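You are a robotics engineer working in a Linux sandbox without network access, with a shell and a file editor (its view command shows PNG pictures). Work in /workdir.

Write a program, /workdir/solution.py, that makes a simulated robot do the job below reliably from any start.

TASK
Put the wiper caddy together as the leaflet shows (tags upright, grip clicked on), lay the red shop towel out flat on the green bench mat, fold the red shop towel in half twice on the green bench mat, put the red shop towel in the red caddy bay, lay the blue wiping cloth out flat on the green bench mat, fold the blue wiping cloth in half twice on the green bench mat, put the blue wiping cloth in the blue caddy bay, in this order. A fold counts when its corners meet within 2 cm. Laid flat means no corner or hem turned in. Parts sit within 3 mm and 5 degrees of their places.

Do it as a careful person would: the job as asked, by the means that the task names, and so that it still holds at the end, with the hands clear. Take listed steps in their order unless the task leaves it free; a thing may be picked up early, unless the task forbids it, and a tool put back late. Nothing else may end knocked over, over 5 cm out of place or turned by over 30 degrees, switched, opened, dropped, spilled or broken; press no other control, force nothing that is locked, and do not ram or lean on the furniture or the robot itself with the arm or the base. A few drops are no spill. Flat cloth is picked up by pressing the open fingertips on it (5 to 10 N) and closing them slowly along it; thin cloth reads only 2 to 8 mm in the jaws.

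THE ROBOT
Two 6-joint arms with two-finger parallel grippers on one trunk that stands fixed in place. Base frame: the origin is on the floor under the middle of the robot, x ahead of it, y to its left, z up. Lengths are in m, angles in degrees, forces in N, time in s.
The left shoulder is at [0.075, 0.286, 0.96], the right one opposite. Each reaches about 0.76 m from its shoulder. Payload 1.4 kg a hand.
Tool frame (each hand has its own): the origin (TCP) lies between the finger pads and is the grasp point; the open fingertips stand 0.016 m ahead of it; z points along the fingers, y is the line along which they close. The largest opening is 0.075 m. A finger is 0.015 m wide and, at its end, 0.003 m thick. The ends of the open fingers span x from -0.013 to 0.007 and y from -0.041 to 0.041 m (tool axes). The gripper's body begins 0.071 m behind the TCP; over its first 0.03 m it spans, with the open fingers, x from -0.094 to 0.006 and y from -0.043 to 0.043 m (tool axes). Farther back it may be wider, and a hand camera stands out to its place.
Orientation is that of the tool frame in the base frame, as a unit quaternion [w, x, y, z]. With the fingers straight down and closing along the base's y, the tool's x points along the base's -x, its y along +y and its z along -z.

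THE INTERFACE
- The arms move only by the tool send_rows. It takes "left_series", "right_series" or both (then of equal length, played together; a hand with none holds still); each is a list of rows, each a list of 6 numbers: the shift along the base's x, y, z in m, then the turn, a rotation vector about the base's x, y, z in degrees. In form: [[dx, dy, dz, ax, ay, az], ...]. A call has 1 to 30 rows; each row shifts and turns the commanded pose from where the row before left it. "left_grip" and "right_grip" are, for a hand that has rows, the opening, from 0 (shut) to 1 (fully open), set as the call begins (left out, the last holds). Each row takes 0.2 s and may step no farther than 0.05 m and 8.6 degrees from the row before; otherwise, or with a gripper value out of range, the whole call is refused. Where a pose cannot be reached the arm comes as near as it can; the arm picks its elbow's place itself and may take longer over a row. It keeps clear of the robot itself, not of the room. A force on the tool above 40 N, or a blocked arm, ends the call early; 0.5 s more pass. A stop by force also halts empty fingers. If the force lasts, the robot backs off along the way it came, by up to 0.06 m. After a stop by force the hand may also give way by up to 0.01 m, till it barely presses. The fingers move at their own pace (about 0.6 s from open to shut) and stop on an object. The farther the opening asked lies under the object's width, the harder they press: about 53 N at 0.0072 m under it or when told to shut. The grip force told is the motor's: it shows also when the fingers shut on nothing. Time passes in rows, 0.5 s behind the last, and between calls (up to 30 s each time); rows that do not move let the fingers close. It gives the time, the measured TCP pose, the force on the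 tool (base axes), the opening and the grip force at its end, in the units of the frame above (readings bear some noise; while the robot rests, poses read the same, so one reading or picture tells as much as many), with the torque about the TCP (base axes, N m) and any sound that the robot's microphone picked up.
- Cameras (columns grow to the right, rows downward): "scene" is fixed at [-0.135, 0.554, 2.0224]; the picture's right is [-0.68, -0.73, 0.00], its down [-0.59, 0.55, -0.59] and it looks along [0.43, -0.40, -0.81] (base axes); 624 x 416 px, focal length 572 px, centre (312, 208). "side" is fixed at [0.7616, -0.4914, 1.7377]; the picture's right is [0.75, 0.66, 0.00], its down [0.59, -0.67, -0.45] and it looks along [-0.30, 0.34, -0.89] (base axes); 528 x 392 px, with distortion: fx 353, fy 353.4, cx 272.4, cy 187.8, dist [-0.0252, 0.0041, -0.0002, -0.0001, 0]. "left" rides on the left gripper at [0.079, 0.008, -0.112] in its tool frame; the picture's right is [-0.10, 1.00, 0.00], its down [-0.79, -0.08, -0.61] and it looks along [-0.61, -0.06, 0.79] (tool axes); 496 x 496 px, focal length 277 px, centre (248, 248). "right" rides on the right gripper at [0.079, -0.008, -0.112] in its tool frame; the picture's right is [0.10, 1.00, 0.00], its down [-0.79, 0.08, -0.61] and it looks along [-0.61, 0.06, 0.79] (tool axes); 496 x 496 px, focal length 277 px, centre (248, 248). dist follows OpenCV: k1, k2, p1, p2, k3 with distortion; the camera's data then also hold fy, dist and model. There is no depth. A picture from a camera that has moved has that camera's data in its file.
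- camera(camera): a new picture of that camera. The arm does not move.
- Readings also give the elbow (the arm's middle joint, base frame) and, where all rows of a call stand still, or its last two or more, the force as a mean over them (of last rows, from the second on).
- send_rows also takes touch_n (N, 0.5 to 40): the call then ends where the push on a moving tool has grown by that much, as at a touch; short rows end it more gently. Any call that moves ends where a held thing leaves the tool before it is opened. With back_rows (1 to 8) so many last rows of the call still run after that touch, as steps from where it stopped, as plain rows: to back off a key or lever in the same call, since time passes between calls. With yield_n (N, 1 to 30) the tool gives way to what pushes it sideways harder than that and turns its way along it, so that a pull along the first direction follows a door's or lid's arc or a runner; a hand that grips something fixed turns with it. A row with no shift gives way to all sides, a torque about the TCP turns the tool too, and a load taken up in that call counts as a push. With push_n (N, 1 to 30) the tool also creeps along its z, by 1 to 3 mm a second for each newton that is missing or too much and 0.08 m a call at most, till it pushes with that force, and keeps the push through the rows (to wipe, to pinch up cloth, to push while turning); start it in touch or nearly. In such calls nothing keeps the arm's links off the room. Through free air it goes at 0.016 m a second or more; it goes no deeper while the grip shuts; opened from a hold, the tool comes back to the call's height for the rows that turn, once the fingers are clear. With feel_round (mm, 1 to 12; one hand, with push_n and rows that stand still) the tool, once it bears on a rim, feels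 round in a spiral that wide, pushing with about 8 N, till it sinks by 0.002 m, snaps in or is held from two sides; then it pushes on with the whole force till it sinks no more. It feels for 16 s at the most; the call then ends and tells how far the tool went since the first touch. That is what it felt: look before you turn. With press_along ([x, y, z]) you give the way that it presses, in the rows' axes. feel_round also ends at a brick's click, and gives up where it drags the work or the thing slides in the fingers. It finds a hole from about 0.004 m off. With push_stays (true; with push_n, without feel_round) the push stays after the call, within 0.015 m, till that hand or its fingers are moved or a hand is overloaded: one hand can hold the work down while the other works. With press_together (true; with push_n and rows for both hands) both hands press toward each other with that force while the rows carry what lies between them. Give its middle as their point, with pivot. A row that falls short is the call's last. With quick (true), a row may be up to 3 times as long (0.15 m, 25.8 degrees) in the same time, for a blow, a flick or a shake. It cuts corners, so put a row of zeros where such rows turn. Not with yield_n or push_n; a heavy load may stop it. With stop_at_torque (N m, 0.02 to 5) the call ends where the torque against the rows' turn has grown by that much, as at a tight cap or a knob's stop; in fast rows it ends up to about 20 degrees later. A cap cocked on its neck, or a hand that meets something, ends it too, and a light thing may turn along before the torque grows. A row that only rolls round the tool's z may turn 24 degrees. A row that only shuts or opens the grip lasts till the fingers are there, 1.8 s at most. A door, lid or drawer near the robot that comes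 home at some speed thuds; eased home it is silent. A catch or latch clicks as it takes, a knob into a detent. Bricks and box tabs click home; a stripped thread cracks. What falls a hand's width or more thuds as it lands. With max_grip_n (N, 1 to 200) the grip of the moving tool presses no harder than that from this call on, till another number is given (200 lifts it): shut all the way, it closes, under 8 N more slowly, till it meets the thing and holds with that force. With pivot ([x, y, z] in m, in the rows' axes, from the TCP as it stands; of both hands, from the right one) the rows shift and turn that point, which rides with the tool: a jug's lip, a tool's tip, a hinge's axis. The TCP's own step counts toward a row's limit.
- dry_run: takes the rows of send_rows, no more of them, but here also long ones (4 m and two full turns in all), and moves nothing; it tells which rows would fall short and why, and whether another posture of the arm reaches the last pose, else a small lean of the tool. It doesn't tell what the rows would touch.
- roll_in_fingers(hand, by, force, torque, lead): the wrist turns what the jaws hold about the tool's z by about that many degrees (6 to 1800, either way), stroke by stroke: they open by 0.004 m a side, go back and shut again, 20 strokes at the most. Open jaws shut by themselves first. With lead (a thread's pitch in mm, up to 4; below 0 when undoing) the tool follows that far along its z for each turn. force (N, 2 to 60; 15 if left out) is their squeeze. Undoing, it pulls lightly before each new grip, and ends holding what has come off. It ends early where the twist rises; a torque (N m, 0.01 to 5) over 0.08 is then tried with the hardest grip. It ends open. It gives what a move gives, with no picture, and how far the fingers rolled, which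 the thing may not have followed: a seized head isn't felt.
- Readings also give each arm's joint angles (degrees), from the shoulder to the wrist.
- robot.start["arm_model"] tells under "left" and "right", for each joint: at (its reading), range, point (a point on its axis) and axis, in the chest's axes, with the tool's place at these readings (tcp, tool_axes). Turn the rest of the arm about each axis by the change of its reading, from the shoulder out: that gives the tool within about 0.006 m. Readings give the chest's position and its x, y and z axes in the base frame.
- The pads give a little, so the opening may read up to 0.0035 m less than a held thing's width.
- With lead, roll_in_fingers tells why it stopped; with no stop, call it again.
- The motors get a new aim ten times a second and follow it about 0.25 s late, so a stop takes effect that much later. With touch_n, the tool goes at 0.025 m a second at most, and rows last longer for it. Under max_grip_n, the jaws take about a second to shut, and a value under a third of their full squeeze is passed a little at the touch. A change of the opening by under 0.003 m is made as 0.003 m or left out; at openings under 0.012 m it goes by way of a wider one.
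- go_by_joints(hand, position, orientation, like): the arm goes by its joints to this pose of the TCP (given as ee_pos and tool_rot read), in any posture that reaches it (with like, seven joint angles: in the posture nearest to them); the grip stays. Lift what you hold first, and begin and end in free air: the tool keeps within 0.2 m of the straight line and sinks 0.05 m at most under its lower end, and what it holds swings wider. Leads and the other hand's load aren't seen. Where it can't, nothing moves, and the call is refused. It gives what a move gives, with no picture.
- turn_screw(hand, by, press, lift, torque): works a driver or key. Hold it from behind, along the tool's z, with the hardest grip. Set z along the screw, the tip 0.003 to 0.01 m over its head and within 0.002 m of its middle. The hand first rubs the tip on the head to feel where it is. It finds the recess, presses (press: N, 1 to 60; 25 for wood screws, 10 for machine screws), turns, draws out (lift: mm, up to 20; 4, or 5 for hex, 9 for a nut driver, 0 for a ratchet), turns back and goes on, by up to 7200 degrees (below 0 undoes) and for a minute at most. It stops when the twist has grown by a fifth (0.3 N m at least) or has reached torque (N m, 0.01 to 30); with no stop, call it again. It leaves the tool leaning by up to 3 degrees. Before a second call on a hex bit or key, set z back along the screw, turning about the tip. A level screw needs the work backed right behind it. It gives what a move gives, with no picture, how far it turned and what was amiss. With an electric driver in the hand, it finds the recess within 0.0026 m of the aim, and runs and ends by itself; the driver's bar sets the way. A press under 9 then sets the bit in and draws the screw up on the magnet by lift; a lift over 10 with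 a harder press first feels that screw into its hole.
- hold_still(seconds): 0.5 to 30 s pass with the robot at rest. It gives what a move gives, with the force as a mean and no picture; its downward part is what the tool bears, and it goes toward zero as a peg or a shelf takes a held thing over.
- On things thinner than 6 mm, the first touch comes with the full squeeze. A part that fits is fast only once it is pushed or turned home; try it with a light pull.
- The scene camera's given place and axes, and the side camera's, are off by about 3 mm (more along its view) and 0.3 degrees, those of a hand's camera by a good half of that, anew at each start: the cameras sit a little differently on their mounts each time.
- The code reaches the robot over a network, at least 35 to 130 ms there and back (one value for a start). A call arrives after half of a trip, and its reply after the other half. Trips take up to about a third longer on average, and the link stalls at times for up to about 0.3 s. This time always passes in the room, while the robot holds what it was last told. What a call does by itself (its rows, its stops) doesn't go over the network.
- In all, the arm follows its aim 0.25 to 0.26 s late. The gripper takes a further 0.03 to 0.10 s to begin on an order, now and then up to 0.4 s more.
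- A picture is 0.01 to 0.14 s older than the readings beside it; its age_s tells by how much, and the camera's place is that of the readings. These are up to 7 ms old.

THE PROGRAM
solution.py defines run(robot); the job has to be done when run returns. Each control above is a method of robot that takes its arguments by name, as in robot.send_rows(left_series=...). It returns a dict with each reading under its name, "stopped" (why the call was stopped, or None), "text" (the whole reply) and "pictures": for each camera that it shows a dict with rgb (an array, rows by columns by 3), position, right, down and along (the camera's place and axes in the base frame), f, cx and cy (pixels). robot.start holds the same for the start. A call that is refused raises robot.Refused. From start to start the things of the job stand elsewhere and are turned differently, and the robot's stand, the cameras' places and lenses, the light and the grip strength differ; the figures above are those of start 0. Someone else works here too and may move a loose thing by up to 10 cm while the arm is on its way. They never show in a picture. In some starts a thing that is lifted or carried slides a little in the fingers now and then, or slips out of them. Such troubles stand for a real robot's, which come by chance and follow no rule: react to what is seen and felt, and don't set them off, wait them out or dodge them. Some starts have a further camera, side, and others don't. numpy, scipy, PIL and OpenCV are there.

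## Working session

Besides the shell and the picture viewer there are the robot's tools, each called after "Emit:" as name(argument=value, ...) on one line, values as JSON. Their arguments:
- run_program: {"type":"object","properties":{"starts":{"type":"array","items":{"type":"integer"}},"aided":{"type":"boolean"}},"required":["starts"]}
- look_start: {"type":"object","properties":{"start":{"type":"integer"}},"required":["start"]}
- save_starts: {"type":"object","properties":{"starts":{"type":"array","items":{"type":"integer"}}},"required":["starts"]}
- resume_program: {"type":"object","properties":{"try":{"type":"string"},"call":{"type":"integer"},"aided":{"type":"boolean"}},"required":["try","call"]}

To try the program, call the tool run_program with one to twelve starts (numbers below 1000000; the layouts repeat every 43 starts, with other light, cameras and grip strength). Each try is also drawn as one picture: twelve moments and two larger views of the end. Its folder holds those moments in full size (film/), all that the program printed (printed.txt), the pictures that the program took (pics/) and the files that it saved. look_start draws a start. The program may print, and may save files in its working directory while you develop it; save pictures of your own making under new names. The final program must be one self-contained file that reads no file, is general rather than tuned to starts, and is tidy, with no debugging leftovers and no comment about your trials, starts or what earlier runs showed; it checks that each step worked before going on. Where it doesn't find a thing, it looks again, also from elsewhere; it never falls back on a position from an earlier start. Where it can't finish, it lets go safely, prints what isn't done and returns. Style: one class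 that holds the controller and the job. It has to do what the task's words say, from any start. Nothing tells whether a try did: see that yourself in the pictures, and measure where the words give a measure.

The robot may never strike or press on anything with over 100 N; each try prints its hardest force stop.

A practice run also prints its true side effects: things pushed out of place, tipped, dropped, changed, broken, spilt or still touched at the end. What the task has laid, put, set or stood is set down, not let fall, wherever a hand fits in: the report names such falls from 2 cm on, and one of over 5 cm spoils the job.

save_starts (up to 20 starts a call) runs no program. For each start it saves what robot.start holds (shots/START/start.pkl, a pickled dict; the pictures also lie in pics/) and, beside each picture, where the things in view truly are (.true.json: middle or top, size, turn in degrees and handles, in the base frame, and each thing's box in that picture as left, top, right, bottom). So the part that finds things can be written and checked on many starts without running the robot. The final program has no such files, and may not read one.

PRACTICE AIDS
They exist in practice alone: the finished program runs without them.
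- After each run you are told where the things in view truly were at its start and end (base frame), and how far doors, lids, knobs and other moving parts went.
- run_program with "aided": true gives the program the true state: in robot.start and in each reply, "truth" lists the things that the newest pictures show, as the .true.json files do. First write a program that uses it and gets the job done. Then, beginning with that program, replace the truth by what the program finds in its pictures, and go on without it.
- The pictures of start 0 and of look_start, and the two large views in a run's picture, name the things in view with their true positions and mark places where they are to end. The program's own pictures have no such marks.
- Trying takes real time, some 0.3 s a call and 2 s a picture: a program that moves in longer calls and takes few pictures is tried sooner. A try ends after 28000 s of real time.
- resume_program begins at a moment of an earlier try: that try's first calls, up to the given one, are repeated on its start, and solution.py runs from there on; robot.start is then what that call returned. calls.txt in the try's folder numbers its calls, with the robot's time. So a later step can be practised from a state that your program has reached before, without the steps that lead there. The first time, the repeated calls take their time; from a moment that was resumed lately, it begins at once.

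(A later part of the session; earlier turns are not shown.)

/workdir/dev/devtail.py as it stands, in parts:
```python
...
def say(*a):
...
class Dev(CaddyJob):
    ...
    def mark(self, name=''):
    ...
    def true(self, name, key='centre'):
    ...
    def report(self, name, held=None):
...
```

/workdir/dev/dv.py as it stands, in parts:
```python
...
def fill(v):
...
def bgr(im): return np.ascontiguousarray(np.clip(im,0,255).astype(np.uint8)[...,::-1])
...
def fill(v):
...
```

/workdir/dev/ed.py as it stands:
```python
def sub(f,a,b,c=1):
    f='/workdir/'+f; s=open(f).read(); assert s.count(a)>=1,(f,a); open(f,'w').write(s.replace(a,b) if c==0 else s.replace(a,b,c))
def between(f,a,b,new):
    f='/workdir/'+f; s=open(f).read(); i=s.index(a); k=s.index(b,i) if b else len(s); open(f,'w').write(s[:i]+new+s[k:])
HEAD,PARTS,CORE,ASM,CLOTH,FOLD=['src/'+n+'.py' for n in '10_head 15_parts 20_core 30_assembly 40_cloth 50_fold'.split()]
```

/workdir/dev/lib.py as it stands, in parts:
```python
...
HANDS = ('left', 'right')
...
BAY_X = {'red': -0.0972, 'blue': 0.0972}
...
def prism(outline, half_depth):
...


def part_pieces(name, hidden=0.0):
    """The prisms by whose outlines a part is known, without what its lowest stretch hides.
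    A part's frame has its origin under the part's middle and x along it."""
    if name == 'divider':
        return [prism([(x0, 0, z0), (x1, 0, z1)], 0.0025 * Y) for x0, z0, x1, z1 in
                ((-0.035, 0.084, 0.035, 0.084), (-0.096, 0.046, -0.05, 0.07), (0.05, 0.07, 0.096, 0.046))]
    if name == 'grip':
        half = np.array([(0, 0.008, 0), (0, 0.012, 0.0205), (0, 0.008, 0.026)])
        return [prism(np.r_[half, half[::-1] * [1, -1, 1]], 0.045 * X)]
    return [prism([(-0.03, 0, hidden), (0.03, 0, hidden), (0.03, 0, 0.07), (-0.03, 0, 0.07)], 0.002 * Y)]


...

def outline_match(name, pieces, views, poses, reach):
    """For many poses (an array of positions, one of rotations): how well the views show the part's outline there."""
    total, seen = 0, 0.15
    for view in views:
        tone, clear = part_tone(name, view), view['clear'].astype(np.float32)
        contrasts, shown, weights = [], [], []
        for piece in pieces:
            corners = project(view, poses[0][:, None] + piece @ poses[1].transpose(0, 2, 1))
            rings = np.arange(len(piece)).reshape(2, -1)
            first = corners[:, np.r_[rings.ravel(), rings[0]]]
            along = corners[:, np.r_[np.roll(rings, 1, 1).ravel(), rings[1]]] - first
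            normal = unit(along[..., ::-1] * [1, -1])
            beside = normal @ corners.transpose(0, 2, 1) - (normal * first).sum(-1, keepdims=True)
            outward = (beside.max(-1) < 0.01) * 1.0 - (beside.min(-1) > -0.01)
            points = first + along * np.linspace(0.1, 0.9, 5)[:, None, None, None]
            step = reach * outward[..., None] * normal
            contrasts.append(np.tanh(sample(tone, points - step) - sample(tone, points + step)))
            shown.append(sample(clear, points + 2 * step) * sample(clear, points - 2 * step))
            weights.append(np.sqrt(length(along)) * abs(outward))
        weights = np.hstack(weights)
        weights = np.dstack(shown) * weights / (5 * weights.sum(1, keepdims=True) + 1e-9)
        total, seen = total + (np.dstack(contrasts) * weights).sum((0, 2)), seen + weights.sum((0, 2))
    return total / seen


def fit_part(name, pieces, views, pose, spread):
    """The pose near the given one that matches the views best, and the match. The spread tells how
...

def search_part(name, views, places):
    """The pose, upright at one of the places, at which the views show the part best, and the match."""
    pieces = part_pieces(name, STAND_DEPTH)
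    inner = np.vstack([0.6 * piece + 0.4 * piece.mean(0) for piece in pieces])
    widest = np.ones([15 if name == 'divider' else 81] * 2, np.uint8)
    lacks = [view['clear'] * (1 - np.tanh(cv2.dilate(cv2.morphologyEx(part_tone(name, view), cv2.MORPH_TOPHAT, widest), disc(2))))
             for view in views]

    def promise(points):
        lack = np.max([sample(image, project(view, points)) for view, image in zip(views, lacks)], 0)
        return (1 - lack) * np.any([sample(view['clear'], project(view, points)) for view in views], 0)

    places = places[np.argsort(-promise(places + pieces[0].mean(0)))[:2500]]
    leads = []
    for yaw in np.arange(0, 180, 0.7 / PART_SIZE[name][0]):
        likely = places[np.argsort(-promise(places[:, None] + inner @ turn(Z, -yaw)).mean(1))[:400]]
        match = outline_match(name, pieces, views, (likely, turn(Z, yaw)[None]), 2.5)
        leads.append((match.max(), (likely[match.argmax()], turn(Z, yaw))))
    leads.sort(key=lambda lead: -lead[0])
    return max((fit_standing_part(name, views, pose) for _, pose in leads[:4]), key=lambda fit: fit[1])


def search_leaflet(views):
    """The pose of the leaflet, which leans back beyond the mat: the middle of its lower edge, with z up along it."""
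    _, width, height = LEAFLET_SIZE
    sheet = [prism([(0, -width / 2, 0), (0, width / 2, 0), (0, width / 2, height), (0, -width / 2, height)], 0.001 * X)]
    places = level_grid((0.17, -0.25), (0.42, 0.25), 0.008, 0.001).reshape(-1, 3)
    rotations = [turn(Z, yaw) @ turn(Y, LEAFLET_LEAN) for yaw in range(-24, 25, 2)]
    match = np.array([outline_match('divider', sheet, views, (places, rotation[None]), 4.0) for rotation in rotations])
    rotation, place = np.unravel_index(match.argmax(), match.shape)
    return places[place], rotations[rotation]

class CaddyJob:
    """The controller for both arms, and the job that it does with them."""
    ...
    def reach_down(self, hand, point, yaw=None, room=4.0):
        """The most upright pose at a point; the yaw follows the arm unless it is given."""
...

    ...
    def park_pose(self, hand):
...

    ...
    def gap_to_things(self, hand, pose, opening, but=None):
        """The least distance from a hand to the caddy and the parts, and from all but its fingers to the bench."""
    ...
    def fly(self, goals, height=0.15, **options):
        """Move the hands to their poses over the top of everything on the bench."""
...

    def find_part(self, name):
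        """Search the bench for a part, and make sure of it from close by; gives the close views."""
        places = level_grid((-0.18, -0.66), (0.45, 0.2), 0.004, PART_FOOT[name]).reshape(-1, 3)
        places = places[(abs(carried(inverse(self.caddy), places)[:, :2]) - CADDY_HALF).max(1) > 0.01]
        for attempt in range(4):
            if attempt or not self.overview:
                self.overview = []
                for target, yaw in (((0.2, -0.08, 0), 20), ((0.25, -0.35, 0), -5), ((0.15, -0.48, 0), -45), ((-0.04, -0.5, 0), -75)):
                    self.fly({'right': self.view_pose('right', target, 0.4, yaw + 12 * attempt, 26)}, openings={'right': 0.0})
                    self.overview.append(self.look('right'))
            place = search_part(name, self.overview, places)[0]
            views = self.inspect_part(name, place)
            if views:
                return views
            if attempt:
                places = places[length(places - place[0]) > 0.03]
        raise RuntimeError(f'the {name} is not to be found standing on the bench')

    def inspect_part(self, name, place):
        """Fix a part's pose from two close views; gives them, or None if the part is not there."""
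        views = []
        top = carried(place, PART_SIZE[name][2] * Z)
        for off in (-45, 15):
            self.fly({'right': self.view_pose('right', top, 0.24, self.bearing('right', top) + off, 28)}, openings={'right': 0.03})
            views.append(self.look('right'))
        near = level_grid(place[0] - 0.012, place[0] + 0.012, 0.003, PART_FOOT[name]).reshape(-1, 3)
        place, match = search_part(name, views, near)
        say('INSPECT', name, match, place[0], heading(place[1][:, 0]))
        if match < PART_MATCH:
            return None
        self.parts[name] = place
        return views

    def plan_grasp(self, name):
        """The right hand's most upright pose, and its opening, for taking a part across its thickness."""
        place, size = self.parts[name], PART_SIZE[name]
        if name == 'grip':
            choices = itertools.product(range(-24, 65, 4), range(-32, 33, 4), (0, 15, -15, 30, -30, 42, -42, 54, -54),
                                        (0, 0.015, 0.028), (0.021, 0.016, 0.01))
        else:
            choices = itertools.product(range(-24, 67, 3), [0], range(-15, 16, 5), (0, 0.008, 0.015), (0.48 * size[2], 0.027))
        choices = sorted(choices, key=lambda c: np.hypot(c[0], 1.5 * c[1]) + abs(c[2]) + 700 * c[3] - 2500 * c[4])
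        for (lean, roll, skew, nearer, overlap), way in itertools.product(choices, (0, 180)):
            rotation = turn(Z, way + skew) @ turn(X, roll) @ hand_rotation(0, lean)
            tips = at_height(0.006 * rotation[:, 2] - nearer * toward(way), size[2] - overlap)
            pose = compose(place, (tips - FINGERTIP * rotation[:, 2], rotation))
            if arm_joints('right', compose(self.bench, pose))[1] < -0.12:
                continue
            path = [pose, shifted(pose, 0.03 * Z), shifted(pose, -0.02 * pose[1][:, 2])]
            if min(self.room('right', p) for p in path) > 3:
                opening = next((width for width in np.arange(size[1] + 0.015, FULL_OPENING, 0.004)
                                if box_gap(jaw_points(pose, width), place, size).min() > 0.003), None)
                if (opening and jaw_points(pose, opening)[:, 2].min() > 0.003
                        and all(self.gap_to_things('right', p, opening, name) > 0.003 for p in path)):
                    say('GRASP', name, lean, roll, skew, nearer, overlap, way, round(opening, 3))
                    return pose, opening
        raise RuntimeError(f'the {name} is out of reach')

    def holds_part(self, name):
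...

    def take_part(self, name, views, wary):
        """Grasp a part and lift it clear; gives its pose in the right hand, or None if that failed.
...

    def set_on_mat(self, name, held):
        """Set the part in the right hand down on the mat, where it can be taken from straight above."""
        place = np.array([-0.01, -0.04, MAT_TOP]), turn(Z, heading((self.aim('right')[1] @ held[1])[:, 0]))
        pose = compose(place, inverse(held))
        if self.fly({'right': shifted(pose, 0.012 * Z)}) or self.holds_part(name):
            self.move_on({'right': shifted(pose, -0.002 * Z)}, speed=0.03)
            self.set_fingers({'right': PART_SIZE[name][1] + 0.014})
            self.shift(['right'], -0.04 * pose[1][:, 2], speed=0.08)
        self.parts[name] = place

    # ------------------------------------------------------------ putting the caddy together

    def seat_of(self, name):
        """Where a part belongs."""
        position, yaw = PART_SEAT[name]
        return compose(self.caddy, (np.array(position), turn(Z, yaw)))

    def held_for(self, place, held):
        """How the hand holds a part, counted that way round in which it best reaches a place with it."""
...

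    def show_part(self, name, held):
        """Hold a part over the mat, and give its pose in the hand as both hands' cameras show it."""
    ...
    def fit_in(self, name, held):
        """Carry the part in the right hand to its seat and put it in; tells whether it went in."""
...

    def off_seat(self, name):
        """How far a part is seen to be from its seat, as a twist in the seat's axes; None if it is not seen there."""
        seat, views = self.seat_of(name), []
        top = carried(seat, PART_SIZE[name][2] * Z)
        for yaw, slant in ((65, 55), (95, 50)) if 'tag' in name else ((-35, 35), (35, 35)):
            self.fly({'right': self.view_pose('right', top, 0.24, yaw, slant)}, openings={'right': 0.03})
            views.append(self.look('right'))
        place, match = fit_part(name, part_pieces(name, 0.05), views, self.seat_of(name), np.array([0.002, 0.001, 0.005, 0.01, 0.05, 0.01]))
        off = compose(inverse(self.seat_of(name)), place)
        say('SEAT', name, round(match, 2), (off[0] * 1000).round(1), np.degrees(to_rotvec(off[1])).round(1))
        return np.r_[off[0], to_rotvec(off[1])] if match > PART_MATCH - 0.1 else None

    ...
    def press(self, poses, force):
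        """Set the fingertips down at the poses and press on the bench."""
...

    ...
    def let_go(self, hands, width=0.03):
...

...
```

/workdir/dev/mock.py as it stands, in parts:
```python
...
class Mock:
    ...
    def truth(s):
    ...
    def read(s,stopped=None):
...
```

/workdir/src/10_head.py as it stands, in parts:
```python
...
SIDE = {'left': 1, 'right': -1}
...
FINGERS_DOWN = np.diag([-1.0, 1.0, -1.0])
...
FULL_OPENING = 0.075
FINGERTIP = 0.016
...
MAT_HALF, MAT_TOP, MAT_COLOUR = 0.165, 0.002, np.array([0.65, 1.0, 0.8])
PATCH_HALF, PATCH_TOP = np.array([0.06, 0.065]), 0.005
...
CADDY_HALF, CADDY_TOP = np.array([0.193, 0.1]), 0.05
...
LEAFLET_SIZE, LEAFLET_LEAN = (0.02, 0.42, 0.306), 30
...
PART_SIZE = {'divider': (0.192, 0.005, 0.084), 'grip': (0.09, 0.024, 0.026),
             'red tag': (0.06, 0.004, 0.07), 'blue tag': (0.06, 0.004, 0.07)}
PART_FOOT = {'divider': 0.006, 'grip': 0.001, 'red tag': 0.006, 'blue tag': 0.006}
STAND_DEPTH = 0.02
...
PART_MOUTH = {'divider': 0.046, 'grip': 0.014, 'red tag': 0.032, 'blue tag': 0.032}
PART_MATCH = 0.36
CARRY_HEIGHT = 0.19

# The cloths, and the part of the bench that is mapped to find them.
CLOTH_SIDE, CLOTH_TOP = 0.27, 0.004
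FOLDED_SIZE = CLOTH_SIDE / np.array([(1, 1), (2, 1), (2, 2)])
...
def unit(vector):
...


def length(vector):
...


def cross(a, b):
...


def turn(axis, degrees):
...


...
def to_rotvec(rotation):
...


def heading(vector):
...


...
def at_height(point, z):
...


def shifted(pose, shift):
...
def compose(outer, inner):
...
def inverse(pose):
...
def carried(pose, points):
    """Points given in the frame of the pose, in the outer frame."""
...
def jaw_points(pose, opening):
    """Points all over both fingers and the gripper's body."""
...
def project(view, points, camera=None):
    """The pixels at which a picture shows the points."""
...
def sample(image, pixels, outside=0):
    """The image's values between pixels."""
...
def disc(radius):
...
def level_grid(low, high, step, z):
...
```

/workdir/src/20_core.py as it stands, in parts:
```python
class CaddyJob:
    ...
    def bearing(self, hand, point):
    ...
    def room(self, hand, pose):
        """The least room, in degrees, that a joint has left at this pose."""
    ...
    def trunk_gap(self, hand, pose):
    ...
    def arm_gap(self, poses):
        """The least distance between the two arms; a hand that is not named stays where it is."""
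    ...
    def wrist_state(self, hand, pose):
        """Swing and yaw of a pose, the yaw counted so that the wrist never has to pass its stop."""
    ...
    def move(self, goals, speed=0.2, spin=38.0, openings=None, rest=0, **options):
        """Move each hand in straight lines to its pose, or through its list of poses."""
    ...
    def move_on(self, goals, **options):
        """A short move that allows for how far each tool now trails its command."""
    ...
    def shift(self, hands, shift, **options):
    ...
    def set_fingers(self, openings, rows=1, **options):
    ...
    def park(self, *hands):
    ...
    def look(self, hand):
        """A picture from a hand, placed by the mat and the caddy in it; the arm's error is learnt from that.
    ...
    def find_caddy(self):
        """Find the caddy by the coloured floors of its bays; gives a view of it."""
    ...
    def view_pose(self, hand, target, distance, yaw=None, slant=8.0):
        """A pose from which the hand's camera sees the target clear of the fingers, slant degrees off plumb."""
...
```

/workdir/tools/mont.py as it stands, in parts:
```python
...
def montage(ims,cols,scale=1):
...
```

```bash
cd /workdir; cp -r src bak/src_046b; cat > /tmp/e.py <<'E'
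from ed import *
sub(HEAD,"PART_MATCH = 0.36\n",'''# How far they may be rolled over when they have fallen, the likeliest first.
PART_ROLLS = {'divider': (90, 70, 50, 25), 'grip': (79, 180), 'red tag': (90, 65, 45, 20), 'blue tag': (90, 65, 45, 20)}
PART_MATCH, FALLEN_MATCH = 0.36, 0.5
''')
between(PARTS,"def part_pieces(","def outline_match(",'''def part_pieces(name, hidden=0.0, fallen=False):
    """The prisms by whose outlines a part is known, without what its lowest stretch hides.
    A part's frame has its origin under the part's middle and x along it."""
    if name == 'divider' and fallen:
        half = np.array([(0.096, 0, 0), (0.096, 0, 0.046), (0.035, 0, 0.082)])
        return [prism(np.r_[half, half[::-1] * [-1, 1, 1]], 0.0025 * Y)]
    if name == 'divider':
        return [prism([(x0, 0, z0), (x1, 0, z1)], 0.0025 * Y) for x0, z0, x1, z1 in
                ((-0.035, 0.084, 0.035, 0.084), (-0.096, 0.046, -0.05, 0.07), (0.05, 0.07, 0.096, 0.046))]
    if name == 'grip':
        half = np.array([(0, 0.008, 0), (0, 0.012, 0.0205), (0, 0.008, 0.026)])
        return [prism(np.r_[half, half[::-1] * [1, -1, 1]], 0.045 * X)]
    return [prism([(-0.03, 0, hidden), (0.03, 0, hidden), (0.03, 0, 0.07), (-0.03, 0, 0.07)], 0.002 * Y)]


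def part_holds(name):
    """Where the jaws can take a fallen part: the point between them, the line along which they close, and the width."""
    if name == 'grip':
        return [(np.array([x, 0, 0.013]), turn(X, roll) @ Y, 0.03) for roll in range(0, 180, 6) for x in (0, 0.02, -0.02)]
    if name == 'divider':
        return [(np.array([x, 0, 0.029]), turn(Y, 140 * x) @ Z, 0.058) for x in (-0.068, 0.068)] + [(0.06 * Z, Y, 0.005)]
    return [(0.024 * Z, X, 0.06), (0.05 * Z, Y, 0.004), (0.02 * Z, Y, 0.004)]


def resting(name, rotation):
    """The pose of a part that is turned so and rests on a level surface, over the origin."""
    corners = part_pieces(name, fallen=True)[0] @ rotation.T
    return -at_height(corners.mean(0), corners[:, 2].min()), rotation


def top_grasp(name):
    """The tool's pose, in a plate's frame, for holding it from straight above."""
    return (0.52 * PART_SIZE[name][2] + FINGERTIP) * Z, FINGERS_DOWN


def part_tone(name, view):
    """An image in which the part stands out from what is around it by about 1."""
    if name not in view:
        r, g, b = np.moveaxis(cv2.GaussianBlur(view['image'], (0, 0), 0.8) + 25, 2, 0)
        view[name] = {'divider': 5 * np.log(b), 'grip': -1.5 * np.log(np.max([r, g, b], 0)),
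                      'red tag': 1.4 * np.log(r / g), 'blue tag': 1.4 * np.log(b / r)}[name]
    return view[name]


''')
between(PARTS,"def search_part(","def search_leaflet(",'''def search_part(name, views, places, roll=0):
    """The pose at one of the places, upright or rolled over so far, at which the views show the part best, and the match."""
    rest = resting(name, turn(X, roll))
    pieces = [carried(rest, piece) for piece in (part_pieces(name, fallen=True) if roll else part_pieces(name, STAND_DEPTH))]
    inner = np.vstack([0.6 * piece + 0.4 * piece.mean(0) for piece in pieces])
    widest = np.ones([161 if roll else 15 if name == 'divider' else 81] * 2, np.uint8)
    lacks = [view['clear'] * (1 - np.tanh(cv2.dilate(cv2.morphologyEx(part_tone(name, view), cv2.MORPH_TOPHAT, widest), disc(2))))
             for view in views]

    def promise(points):
        lack = [sample(image, project(view, points)) for view, image in zip(views, lacks)]
        seen = np.sum([sample(view['clear'], project(view, points)) for view in views], 0)
        return (seen - np.sum(lack, 0)) / (seen + 0.3) if roll else (1 - np.max(lack, 0)) * (seen > 0)

    places = places[np.argsort(-promise(places + pieces[0].mean(0)))[:2500]]
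    leads = []
    for yaw in np.arange(0, 360 if roll else 180, 0.7 / PART_SIZE[name][0]):
        likely = places[np.argsort(-promise(places[:, None] + inner @ turn(Z, -yaw)).mean(1))[:1200 if roll else 400]]
        match = outline_match(name, pieces, views, (likely, turn(Z, yaw)[None]), 2.5)
        leads.append((match.max(), (likely[match.argmax()], turn(Z, yaw))))
    leads.sort(key=lambda lead: -lead[0])
    aslant = 0.15 * (0 < roll < 75)
    spread = [0.003, 0.003, 0.002 * (roll > 0), aslant, aslant, 0.006 / PART_SIZE[name][0]]
    pose, match = max((fit_part(name, pieces, views, pose, spread) for _, pose in leads[:4]), key=lambda fit: fit[1])
    return compose(pose, rest), match


def lettering_up(name, views, pose):
    """A fallen tag's pose, counted that way round in which its lettering is at the top."""
    face = np.array([(x, 0, z) for x in np.linspace(-0.018, 0.018, 13) for z in np.linspace(0.042, 0.062, 8)])
    return min((pose, compose(pose, (PART_SIZE[name][2] * Z, turn(Y, 180)))),
               key=lambda pose: sum(sample(part_tone(name, view), project(view, carried(pose, face))).mean() for view in views))


''')
between(ASM,"    def find_part(","    def plan_grasp(",'''    def find_part(self, name):
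        """Search the bench for a part, and make sure of it from close by; gives the close views."""
        places = level_grid((-0.18, -0.66), (0.45, 0.2), 0.004, PART_FOOT[name]).reshape(-1, 3)
        beyond = carried(inverse(self.leaflet), places)
        places = places[(beyond[:, 0] < 0.02) | (abs(beyond[:, 1]) > LEAFLET_SIZE[1] / 2 - 0.02)]
        for attempt in range(4):
            if attempt or not self.overview:
                self.overview = []
                for target, yaw in OVERVIEW:
                    self.fly({'right': self.view_pose('right', target, 0.4, yaw + 12 * attempt, 26)}, openings={'right': 0.0})
                    self.overview.append(self.look('right'))
            for roll in (0, PART_ROLLS[name][0]):
                outside = (abs(carried(inverse(self.caddy), places)[:, :2]) - CADDY_HALF).max(1) > 0.01
                place = search_part(name, self.overview, places if roll else places[outside], roll)[0]
                views = self.inspect_part(name, place)
                if views:
                    return views
                if attempt:
                    places = places[length(places - carried(place, PART_SIZE[name][2] / 2 * Z) * [1, 1, 0]) > 0.03]
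        raise RuntimeError(f'the {name} is not to be found')

    def inspect_part(self, name, place):
        """Fix a part's pose, standing or fallen, from two close views; gives them, or None if the part is not there."""
        views = []
        middle = carried(place, PART_SIZE[name][2] / 2 * Z)
        for off in (-45, 15):
            self.fly({'right': self.view_pose('right', middle * [1, 1, 2], 0.24, self.bearing('right', middle) + off, 28)},
                     openings={'right': 0.03})
            views.append(self.look('right'))
        place, match = search_part(name, views, level_grid(middle - 0.012, middle + 0.012, 0.003, PART_FOOT[name]).reshape(-1, 3))
        near = level_grid(middle - 0.03, middle + 0.03, 0.005, MAT_TOP).reshape(-1, 3)
        fits = [search_part(name, views, near, roll) for roll in PART_ROLLS[name]]
        fallen, fallen_match = max(fits, key=lambda fit: fit[1] + 0.04 * (fit is fits[0]))
        say('INSPECT', name, round(match, 2), place[0].round(3), round(heading(place[1][:, 0])), [round(float(f[1]), 2) for f in fits], self.truly(name))
        if fallen_match > max(match + 0.05, FALLEN_MATCH) and fallen[1][2, 2] < 0.97:
            place = lettering_up(name, views, fallen) if 'tag' in name else fallen
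            say('FALLEN', carried(place, PART_SIZE[name][2] / 2 * Z).round(3), place[1][:, 0].round(2), place[1][:, 2].round(2))
        elif match < PART_MATCH:
            return None
        self.parts[name] = place
        return views

''')
between(ASM,"    def set_on_mat(","    # ------------------------------------------------------------ putting",'''    def take_fallen(self, hand, name):
        """Grasp a fallen part in any way, the right hand rather from its top and the left from its foot;
        gives its pose in the hand, or None if that failed."""
        place, choices = self.parts[name], []
        floor = min(carried(place, part_pieces(name, fallen=True)[0])[:, 2].min(), PATCH_TOP)
        for (point, across, width), way, lean in itertools.product(part_holds(name), (1, -1), range(-55, 56, 5)):
            closing, opening = way * place[1] @ across, min(width + 0.017, FULL_OPENING)
            down = unit(closing[2] * closing - Z)
            rotation = np.c_[np.cross(closing, down), closing, down] @ turn(Y, lean)
            pose = carried(place, point) - (FINGERTIP - 0.006) * rotation[:, 2], rotation
            sunk = max(0, floor - jaw_points(pose, opening)[:, 2].min())
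            if sunk < 0.009 and down[2] < -0.6:
                cost = rotation[:, 2] @ (Z - 0.28 * SIDE[hand] * place[1][:, 2]) + abs(point[0]) + (pose[0] - place[0]) @ rotation[:, 0] / 2
                choices.append((cost, shifted(pose, sunk * Z), opening))
        for _, grasp, opening in sorted(choices, key=lambda choice: choice[0]):
            path = [shifted(grasp, -back * grasp[1][:, 2]) for back in (0.04, 0.014, 0)]
            if all(self.room(hand, pose) > 3 and self.gap_to_things(hand, pose, opening, name) > 0.001 for pose in path):
                break
        else:
            raise RuntimeError(f'the {name} has fallen where it cannot be grasped')
        say('RESCUE', hand, name, self.wrist_state(hand, grasp).round(), opening)
        self.fly({hand: path[0]}, openings={hand: opening}, max_grip_n=200)
        self.move({hand: path[1]}, speed=0.06)
        self.press({hand: grasp}, 1.0)
        held = compose(inverse(self.pose(hand)), place)
        self.set_fingers({hand: 0.0})
        if self.opening(hand) > 0.001:
            del self.parts[name]
            return held
        self.move({hand: path[0]}, openings={hand: opening})
        return None

    def hand_over(self, name):
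        """Tip up a plate that lies on the mat with the left hand, and take it with the right;
        gives its pose in that hand, or None if that failed."""
        self.park('right')
        held = self.take_fallen('left', name)
        if held:
            place = np.array([-0.02, 0.02, 0.008 if name == 'divider' else 0.04]), turn(X, 50)
            poses = [compose(place, inverse(compose(held, (np.zeros(3), turn(Z, way))))) for way in (0, 180)]
            pose = min(poses, key=lambda pose: pose[1][2, 2])
            self.move({'left': pose}, speed=0.04, spin=18)
            self.report(name)
            if self.opening('left') > 0.03:
                grasp = shifted(compose(place, top_grasp(name)), self.pose('left')[0] - pose[0] + 0.005 * place[1][:, 2])
                self.fly({'right': shifted(grasp, -0.05 * grasp[1][:, 2])}, openings={'right': 0.034})
                self.move({'right': grasp}, speed=0.05)
                say('HANDOVER', self.arm_gap({})); self.report(name)
                self.set_fingers({'right': 0.0})
            self.set_fingers({'left': FULL_OPENING})
            self.shift(['left'], -0.06 * pose[1][:, 2], speed=0.08)
        self.park('left')
        return self.show_part(name, inverse(top_grasp(name))) if self.holds_part(name) else None

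    def set_on_mat(self, name, held):
        """Set the part in the right hand down on the mat: the grip upright and a plate flat with its top
        toward the right, or as nearly so as the hand can."""
        opening = self.opening('right')
        choices = itertools.product(range(-130, 131, 5), range(-90, 91, 10), (0, 180))
        for off, yaw, way in sorted(choices, key=lambda choice: 20 * abs(choice[0]) + abs(choice[1])):
            rotation = turn(Z, yaw) @ turn(X, off + 90 * (name != 'grip')) @ turn(Z, way)
            place = shifted(resting(name, rotation), np.array([0, -0.03, MAT_TOP]))
            pose = compose(place, inverse(held))
            if pose[1][2, 2] < -0.4 and self.room('right', pose) > 3 and self.trunk_gap('right', pose) > 0.02:
                pose = shifted(pose, max(0, MAT_TOP - jaw_points(pose, opening)[:, 2].min()) * Z)
                if self.gap_to_things('right', pose, opening) > 0.002:
                    break
        say('SETDOWN', name, off, yaw, self.wrist_state('right', pose).round())
        self.fly({'right': shifted(pose, 0.012 * Z)})
        if self.opening('right') > 0.001:
            self.move_on({'right': shifted(pose, -0.002 * Z)}, speed=0.03)
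            self.report(name)
            self.set_fingers({'right': opening + 0.014})
            self.shift(['right'], -0.04 * pose[1][:, 2], speed=0.08)
            self.parts[name] = place

    def take_anew(self, name, held):
        """Stand the plate in the right hand on the mat and slide the loosened fingers round to its top;
        gives its new pose in the hand."""
        place = np.array([0.04, -0.07, MAT_TOP]), np.eye(3)
        pose = compose(place, inverse(self.held_for(place, held)))
        self.fly({'right': shifted(pose, 0.012 * Z)}, CARRY_HEIGHT)
        if self.holds_part(name):
            self.move_on({'right': shifted(pose, -0.001 * Z)}, speed=0.03)
            place = at_height(compose(self.pose('right'), held)[0], MAT_TOP), place[1]
            self.set_fingers({'right': PART_SIZE[name][1] + 0.006})
            self.move({'right': compose(place, top_grasp(name))}, speed=0.04, spin=25)
            held = compose(inverse(self.pose('right')), place)
            self.set_fingers({'right': 0.0})
            say('ANEW'); self.report(name, held)
        return held

''')
between(ASM,"    def off_seat(",None,'''    def sits_home(self, name):
        """Whether a part is seen in its seat; its pose is noted if it is seen at all."""
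        seat, views = self.seat_of(name), []
        top = carried(seat, PART_SIZE[name][2] * Z)
        for yaw, slant in ((65, 55), (95, 50)) if 'tag' in name else ((-35, 35), (35, 35)):
            self.fly({'right': self.view_pose('right', top, 0.24, yaw, slant)}, openings={'right': 0.03})
            views.append(self.look('right'))
        seat = self.seat_of(name)
        place, match = fit_part(name, part_pieces(name, 0.05), views, seat, np.array([0.002, 0.001, 0.005, 0.01, 0.05, 0.01]))
        off = compose(inverse(seat), place)
        say('SEAT', name, round(match, 2), (off[0] * 1000).round(1), np.degrees(to_rotvec(off[1])).round(1))
        if match < PART_MATCH - 0.12:
            del self.parts[name]
            return False
        home = off[0][2] < 0.006 and length(to_rotvec(off[1])) < 0.14
        self.parts[name] = seat if home else place
        return home

    def put_in(self, name, held):
        """Put the part in the right hand in its seat, after a miss with a new look at both; tells whether it sits home."""
        for _ in range(4):
            pose = compose(self.seat_of(name), inverse(self.held_for(self.seat_of(name), held)))
            if self.room('right', pose) < 2 or self.gap_to_things('right', shifted(pose, 0.008 * Z), 0.01) < 0.001:
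                if name == 'grip':
                    break
                held = self.take_anew(name, held)
            if self.holds_part(name) and self.fit_in(name, held):
                self.set_fingers({'right': PART_SIZE[name][1] + 0.012})
                self.shift(['right'], 0.05 * Z, speed=0.08)
                self.parts[name] = self.seat_of(name)
                return self.sits_home(name)
            if self.holds_part(name):
                self.find_caddy()
                held = self.show_part(name, held)
            if not self.holds_part(name):
                return False
        self.set_on_mat(name, held)
        return False

    def assemble(self, name):
        """Fetch a part and put it in its seat, setting it upright first if it has fallen."""
        views = self.find_part(name)
        for attempt in range(12):
            self.mark('found')
            position, top = self.parts[name][0], self.parts[name][1][:, 2]
            if top[2] > 0.97:
                held = self.take_part(name, views, attempt % 2 == 0)
                ready = name != 'grip' or self.pose('right')[1][2, 2] < -0.998
            elif name != 'grip' and length(position) < 0.07 and top[1] < -0.75:
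                held, ready = self.hand_over(name), True
            else:
                held, ready = self.take_fallen('right', name), False
            if held and not ready:
                self.set_on_mat(name, held)
            elif held and self.put_in(name, held):
                return
            views = name in self.parts and self.inspect_part(name, self.parts.pop(name))
            if not views:
                self.overview = []
                views = self.find_part(name)
        raise RuntimeError(f'the {name} does not go into its place')
''')
sub(HEAD,"CARRY_HEIGHT = 0.19\n","CARRY_HEIGHT = 0.19\n# What the right hand looks at to find them, and its yaw for each.\nOVERVIEW = (((0.0, -0.12, 0), 20), ((0.2, -0.08, 0), 20), ((0.25, -0.35, 0), -5), ((0.15, -0.48, 0), -45), ((-0.04, -0.5, 0), -75))\n")
E
cd dev; PYTHONPATH=. python3 /tmp/e.py; cd ..; grep -h '^SEAT' runs/045_*/dev.txt | awk '{n=$2; if ($3=="tag") print n,$4; else print n,$3}' | sort | tr '\n' ' '; sed -n '1,/def aim/p' src/20_core.py; sed -n '/^def hand_rotation/,/^def swing/p;/^def jaw_points/,/^def box_corners/p' src/10_head.py; cat dev/guard.py
```

```text
blue 0.44 blue 0.49 blue 0.49 blue 0.5 blue 0.5 blue 0.5 blue 0.51 blue 0.52 blue 0.57 divider 0.73 divider 0.73 divider 0.74 divider 0.74 divider 0.75 divider 0.75 divider 0.75 divider 0.76 divider 0.76 divider 0.77 divider 0.78 grip 0.64 grip 0.65 grip 0.66 grip 0.66 grip 0.66 grip 0.66 grip 0.67 grip 0.68 grip 0.68 grip 0.7 red 0.55 red 0.56 red 0.56 red 0.56 red 0.57 red 0.58 red 0.58 red 0.58 red 0.59 red 0.61 
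class CaddyJob:
    """The controller for both arms, and the job that it does with them."""

    def __init__(self, robot):
        self.robot = robot
        self.reading = robot.start
        self.bench = (BENCH_HEIGHT * Z, np.eye(3))
        self.caddy = self.leaflet = None
        self.parts = {}
        self.empty_bays = list(BAY_X)
        self.overview = []
        self.random = np.random.default_rng(0)
        self.command = {hand: self.read_pose(hand) for hand in HANDS}
        self.joints = {hand: arm_joints(hand, self.command[hand])[0] for hand in HANDS}
        self.play = {hand: np.zeros(6) for hand in HANDS}
        self.error = {hand: np.zeros(len(ERROR_SPREAD)) for hand in HANDS}
        self.doubt = {hand: np.diag(ERROR_SPREAD ** 2) for hand in HANDS}
        self.mount_shift = {hand: np.zeros(3) for hand in HANDS}
        self.mount = {hand: compose(inverse(self.read_pose(hand)), self.given_camera(robot.start['pictures'][hand]))
                      for hand in HANDS}
        self.gains = dict.fromkeys(robot.start['pictures'])
        self.fixed = {name: None for name in robot.start['pictures'] if name not in HANDS}

    # ------------------------------------------------------------ where the hands are

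    def read_pose(self, hand):
        """The tool's pose in the base frame as the motors tell it."""
        w, x, y, z = self.reading[hand + '_tool_rot']
        return np.array(self.reading[hand + '_ee_pos'], float), Rotation.from_quat([x, y, z, w]).as_matrix()

    def to_bench(self, hand, pose):
        """Where the tool truly is when the motors read this pose."""
        error = error_terms(hand, pose, self.play[hand]) @ self.error[hand]
        return compose(inverse(self.bench), nudged(pose, error))

    def to_motors(self, hand, pose, rounds=2):
        """What the motors read when the tool truly has this pose."""
        read = true = compose(self.bench, pose)
        for _ in range(rounds):
            read = nudged(true, -error_terms(hand, read, self.play[hand]) @ self.error[hand])
        return read

    def pose(self, hand):
        return self.to_bench(hand, self.read_pose(hand))

    def aim(self, hand):
def hand_rotation(yaw, lean=0.0, lean_heading=None):
    """Fingers down and turned by yaw, then with their tips swung out toward lean_heading."""
    lean_heading = yaw if lean_heading is None else lean_heading
    return turn(toward(lean_heading - 90), lean) @ turn(Z, yaw) @ FINGERS_DOWN


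def tipped(tilt):
    """The rotation that tips the upright toward a level vector by as many degrees as that is long."""
    return from_rotvec(np.radians(np.cross(Z, tilt)))


def swing_and_yaw(rotation):
def jaw_points(pose, opening):
    """Points all over both fingers and the gripper's body."""
    body = np.array(list(itertools.product((-0.094, 0.006), (0, 0.043), (-0.071, -0.101))))
    ends = np.vstack([list(itertools.combinations(corners, 2)) for corners in (FINGER_OUTLINE + opening / 2 * Y, body)])
    half = np.linspace(ends[:, 0], ends[:, 1], 9).reshape(-1, 3)
    return carried(pose, np.r_[half, half * [1, -1, 1]])


def box_corners(foot, size):

_run = run
def run(robot):
    try: _run(robot)
    except Exception:
        say('CRASH', traceback.format_exc())
        if 'mock' in os.getcwd(): raise
```

```bash
cd /workdir; cat > src/60_job.py <<'E'

    # ------------------------------------------------------------ the job

    def withdraw(self):
        """Set down whatever the hands still hold, and take them clear of the work."""
        for hand in HANDS:
            if self.reading[hand + '_grip_force'] > 3 and self.opening(hand) > 0.001:
                self.fly({hand: self.reach_down(hand, [0, 0.08 * SIDE[hand], 0.1])}, CARRY_HEIGHT)
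                self.shift([hand], -0.08 * Z, speed=0.05)
                self.let_go([hand], self.opening(hand) + 0.02)
        self.fly({hand: self.park_pose(hand) for hand in HANDS})

    def work(self):
        """Do the steps of the job in their order, and tell which of them are left undone."""
        steps = [('find the mat and the caddy', self.calibrate, ())]
        steps += [(f'fit the {name}', self.assemble, (name,)) for name in PART_SIZE]
        steps += [(f'lay flat, fold and stow the {colour} cloth', self.put_away, (colour,)) for colour in BAY_X]
        for number, (_, step, arguments) in enumerate(steps):
            try:
                step(*arguments)
            except Exception as trouble:
                print(f'Stopped: {trouble}. Not done:', '; '.join(words for words, _, _ in steps[number:]))
                break
        else:
            print('The caddy is put together and both cloths lie folded in their bays.')
        self.withdraw()
E
cat > src/90_run.py <<'E'


def run(robot):
    CaddyJob(robot).work()
E
cat >> dev/devtail.py <<'E'
def _truly(self, name):
    n = {'grip': 'carry grip'}.get(name, name); t = self.robot.truth.get(n)
    return t and 'true %s yaw %s tilt %s' % (self.true(n).round(3), t.get('yaw'), t.get('tilt'))
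Dev.truly = _truly
E
cat src/[1-8]*.py > dev/lib.py; cd dev; cat > t38.py <<'E'
from dv import *
import lib,glob,re,time
lib.say=lambda *a:None
for d in sorted(glob.glob('/workdir/runs/045_*'))[int(sys.argv[1])::2][:3]:
    run=d.split('/')[-1]; V=views(run,False); L=open(d+'/dev.txt').read().split('\n')
    out=[]
    for i,l in enumerate(L):
        if l.startswith('INSPECT'):
            name=re.match(r'INSPECT ([a-z ]+) ',l).group(1)
            ns=[int(x.split()[0]) for x in L[:i] if ' look ' in x][-2:]
            p=np.array([float(x) for x in re.search(r'\[(.*?)\]',l).group(1).split()])
            vs=[fill(V[n]) for n in ns]; t=time.time()
            m=search_part(name,vs,level_grid(p-0.012,p+0.012,0.003,PART_FOOT[name]).reshape(-1,3))[1]
            f=[search_part(name,vs,level_grid(p-0.03,p+0.03,0.005,0.002).reshape(-1,3),r) for r in PART_ROLLS[name]]
            out.append('%s %.2f/%s %.0fs'%(name[0],m,','.join('%.2f'%x[1] for x in f),time.time()-t))
    print(run[-2:],' | '.join(out))
E
python3 t38.py 0 > /tmp/o0 & python3 t38.py 1 >/tmp/o1; wait; cat /tmp/o0 /tmp/o1
```

```text
43 d 0.60/0.27,0.30,0.32,0.39 6s | g 0.59/0.68,0.70 3s | g 0.48/0.49,0.48 2s | g 0.47/0.37,0.40 3s | r 0.44/0.09,0.16,0.15,0.34 3s | b 0.51/0.16,0.25,0.24,0.43 3s
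45 d 0.56/0.22,0.30,0.33,0.43 8s | g 0.59/0.66,0.67 3s | g 0.58/0.47,0.60 2s | r 0.52/0.14,0.18,0.18,0.35 3s | b 0.46/0.15,0.15,0.21,0.27 3s
47 d 0.67/0.28,0.33,0.35,0.40 8s | g 0.59/0.73,0.72 3s | g 0.01/0.09,0.10 2s | g 0.59/0.58,0.62 2s | g 0.60/0.51,0.60 3s | r 0.47/0.14,0.20,0.21,0.42 3s | b 0.52/0.13,0.24,0.25,0.39 3s
44 d 0.75/0.27,0.25,0.34,0.38 7s | g 0.62/0.69,0.70 2s | g 0.54/0.42,0.47 2s | g 0.55/0.46,0.51 2s | r 0.50/0.13,0.32,0.25,0.38 2s | b 0.52/0.15,0.24,0.23,0.42 2s
46 d 0.74/0.29,0.29,0.34,0.52 6s | g 0.62/0.72,0.75 2s | g 0.56/0.44,0.56 2s | r 0.45/0.09,0.16,0.15,0.26 2s | b 0.55/0.11,0.30,0.30,0.36 2s | b 0.12/0.49,0.44,0.28,0.29 2s | b 0.27/0.06,0.15,0.18,0.20 2s | b 0.27/0.06,0.15,0.18,0.20 2s | b 0.13/0.26,0.45,0.32,0.29 2s | b 0.20/0.08,0.15,0.20,0.23 2s
48 d 0.73/0.32,0.31,0.33,0.40 5s | g 0.60/0.68,0.71 2s | g 0.58/0.46,0.58 3s | r 0.51/0.12,0.21,0.23,0.38 3s | b 0.57/0.22,0.31,0.23,0.40 3s
```

```bash
cd /workdir/dev; cat > t39.py <<'E'
from dv import *
import lib,glob,re,time
lib.say=lambda *a:None
ims=[]
for run in ('045_start43','045_start47','045_start44'):
    d='/workdir/runs/'+run; V=views(run,False); L=open(d+'/dev.txt').read().split('\n')
    for i,l in [(i,l) for i,l in enumerate(L) if l.startswith('INSPECT grip 0.') and float(l.split()[2])>0.3][:2]:
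        ns=[int(x.split()[0]) for x in L[:i] if ' look ' in x][-2:]
        p=np.array([float(x) for x in re.search(r'\[(.*?)\]',l).group(1).split()]); yaw=float(l.split()[-1])
        for n in ns:
            v=fill(V[n]); c=project(v,p+0.013*Z).astype(int); s=4; r=48
            im=cv2.getRectSubPix(255*(v['image']/255)**0.5,(2*r+1,2*r+1),tuple(map(float,c))); im=bgr(cv2.resize(im,None,fx=s,fy=s,interpolation=cv2.INTER_CUBIC))
            for q in project(v,carried((p,turn(Z,yaw)),part_pieces('grip')[0])): cv2.circle(im,tuple(((q-c+r+0.5)*s).astype(int)),2,(0,255,255),-1)
            ims.append(im)
cv2.imwrite('/workdir/v/a.png',montage(ims[:8],4))
E
python3 t39.py
```

```text
(no output)
```

View /workdir/v/a.png

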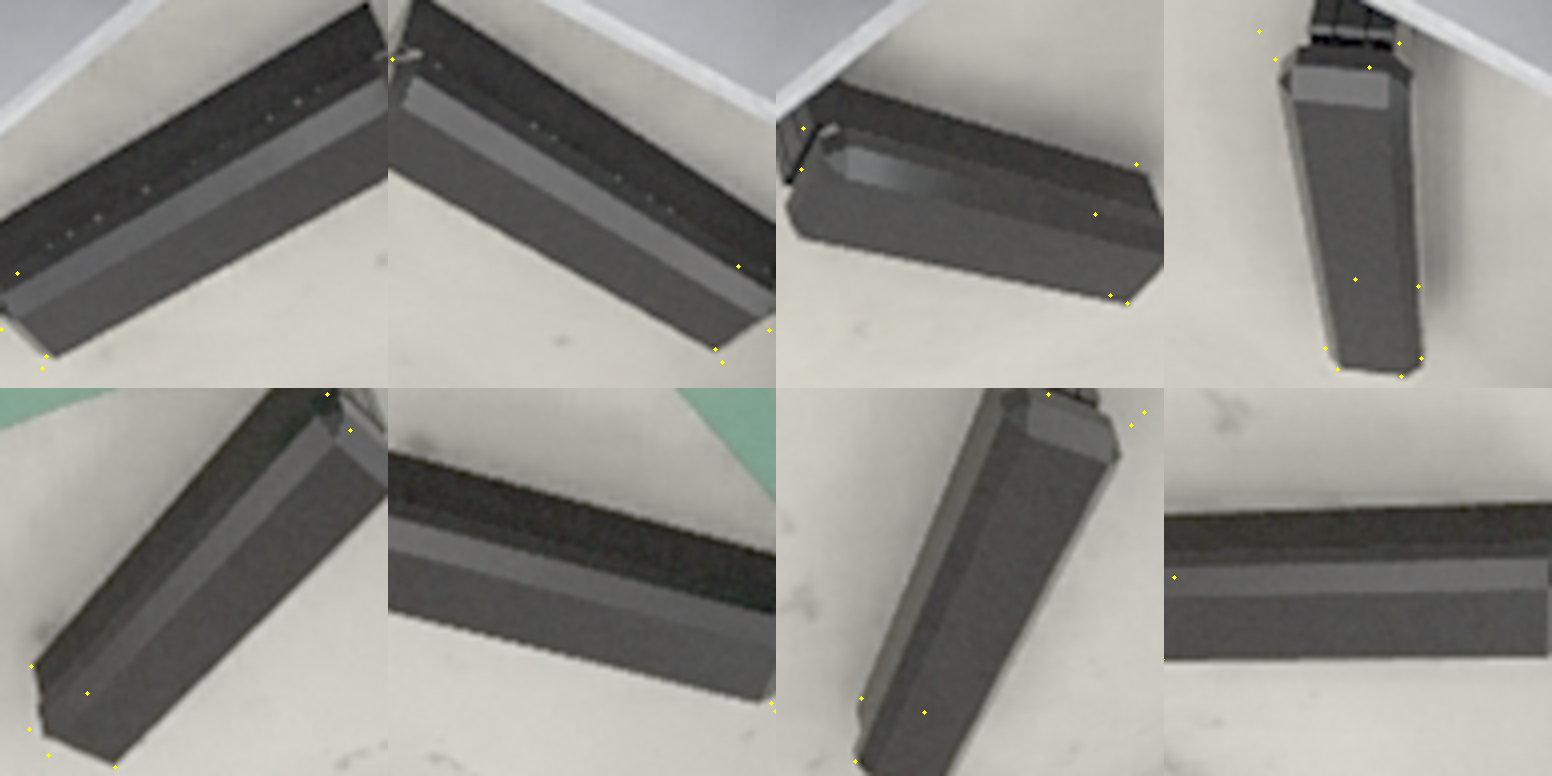

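```bash
cd /workdir/dev; cat > t40.py <<'E'
from dv import *
import lib,glob,re,time
lib.say=lambda *a:None
D=[]
for d in sorted(glob.glob('/workdir/runs/045_*'))[:11]:
    run=d.split('/')[-1]; V=views(run,False); L=open(d+'/dev.txt').read().split('\n')
    for i,l in [(i,l) for i,l in enumerate(L) if l.startswith('INSPECT grip 0.') and float(l.split()[2])>0.3][:2]:
        ns=[int(x.split()[0]) for x in L[:i] if ' look ' in x][-2:]
        p=np.array([float(x) for x in re.search(r'\[(.*?)\]',l).group(1).split()]); yaw=float(l.split()[-1])
        p[2]=0.002 if abs(p[:2]).max()<0.165 else 0
        D.append(([fill(V[n]) for n in ns],(p,turn(Z,yaw))))
def model(P):
    L3,w,L1,z1,z2,L2,W,w2=P/1000
    half=np.array([(L3,w,0),(L1,W,z1),(L1,W,z2),(L2,w2,0.026)]); ring=np.r_[half,half[::-1]*[1,-1,1]]
    return [np.r_[ring,ring*[-1,1,1]]]
P=np.array([42,7.5,43,18,22,41,12,8.0]); sp=np.array([0.002,0.002,0.0005,0,0,0.03])
for it in range(3):
    D=[(v,fit_part('grip',model(P),v,(at_height(p[0],0.002*(abs(p[0][:2]).max()<0.165)),p[1]),sp)[0]) for v,p in D]
    sc=lambda P:np.mean([outline_match('grip',model(P),v,(p[0][None],p[1][None]),1.5)[0] for v,p in D])
    for k in list(range(8))*2:
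        P=max((P+np.eye(8)[k]*d for d in (-2,-1,-.5,0,.5,1,2)),key=sc)
    print(P,sc(P))
pc=model(P)
for v,p in D:
    o=[]
    for roll in (0,77,-77,180):
        R=turn(X,roll); c=pc[0]@R.T; c=c-at_height(c.mean(0),c[:,2].min())
        o.append(fit_part('grip',[c],v,(at_height(p[0],0.002*(abs(p[0][:2]).max()<0.165)),p[1]),sp*[1,1.5,2,0,0,1])[1])
    print(np.round(o,2),(p[0][2]*1000).round(1),end=' ')
E
python3 t40.py
```

```text
[43.5  7.  43.  22.  22.  41.  11.5  7.5] 0.701914643381574
[44.   7.  43.  22.  22.  41.  11.5  7.5] 0.7247048281527234
[44.   7.  43.  22.  22.  41.  11.5  7.5] 0.7260295047223777
[0.82 0.77 0.67 0.79] 0.5 [0.68 0.51 0.52 0.58] 1.2 [0.82 0.71 0.56 0.73] 0.6 [0.71 0.39 0.37 0.46] -0.6 [0.83 0.65 0.71 0.75] 0.4 [0.69 0.46 0.4  0.63] 2.5 [0.8  0.73 0.73 0.78] -0.1 [0.63 0.5  0.36 0.57] 2.1 [0.83 0.72 0.75 0.79] -0.1 [0.78 0.58 0.61 0.7 ] 0.8 [0.81 0.67 0.74 0.78] 0.1 [0.66 0.53 0.4  0.63] 2.0 [0.83 0.69 0.74 0.79] 0.0 [0.66 0.52 0.37 0.59] 2.2 [0.72 0.52 0.51 0.63] 0.6 [0.69 0.45 0.41 0.57] 2.5 [0.7  0.51 0.46 0.61] 0.1 [0.66 0.45 0.4  0.58] 2.3 [0.72 0.39 0.4  0.41] 0.8 [0.69 0.45 0.46 0.36] 2.7 [0.69 0.53 0.47 0.56] -0.1 [0.65 0.42 0.39 0.49] 2.2 
```

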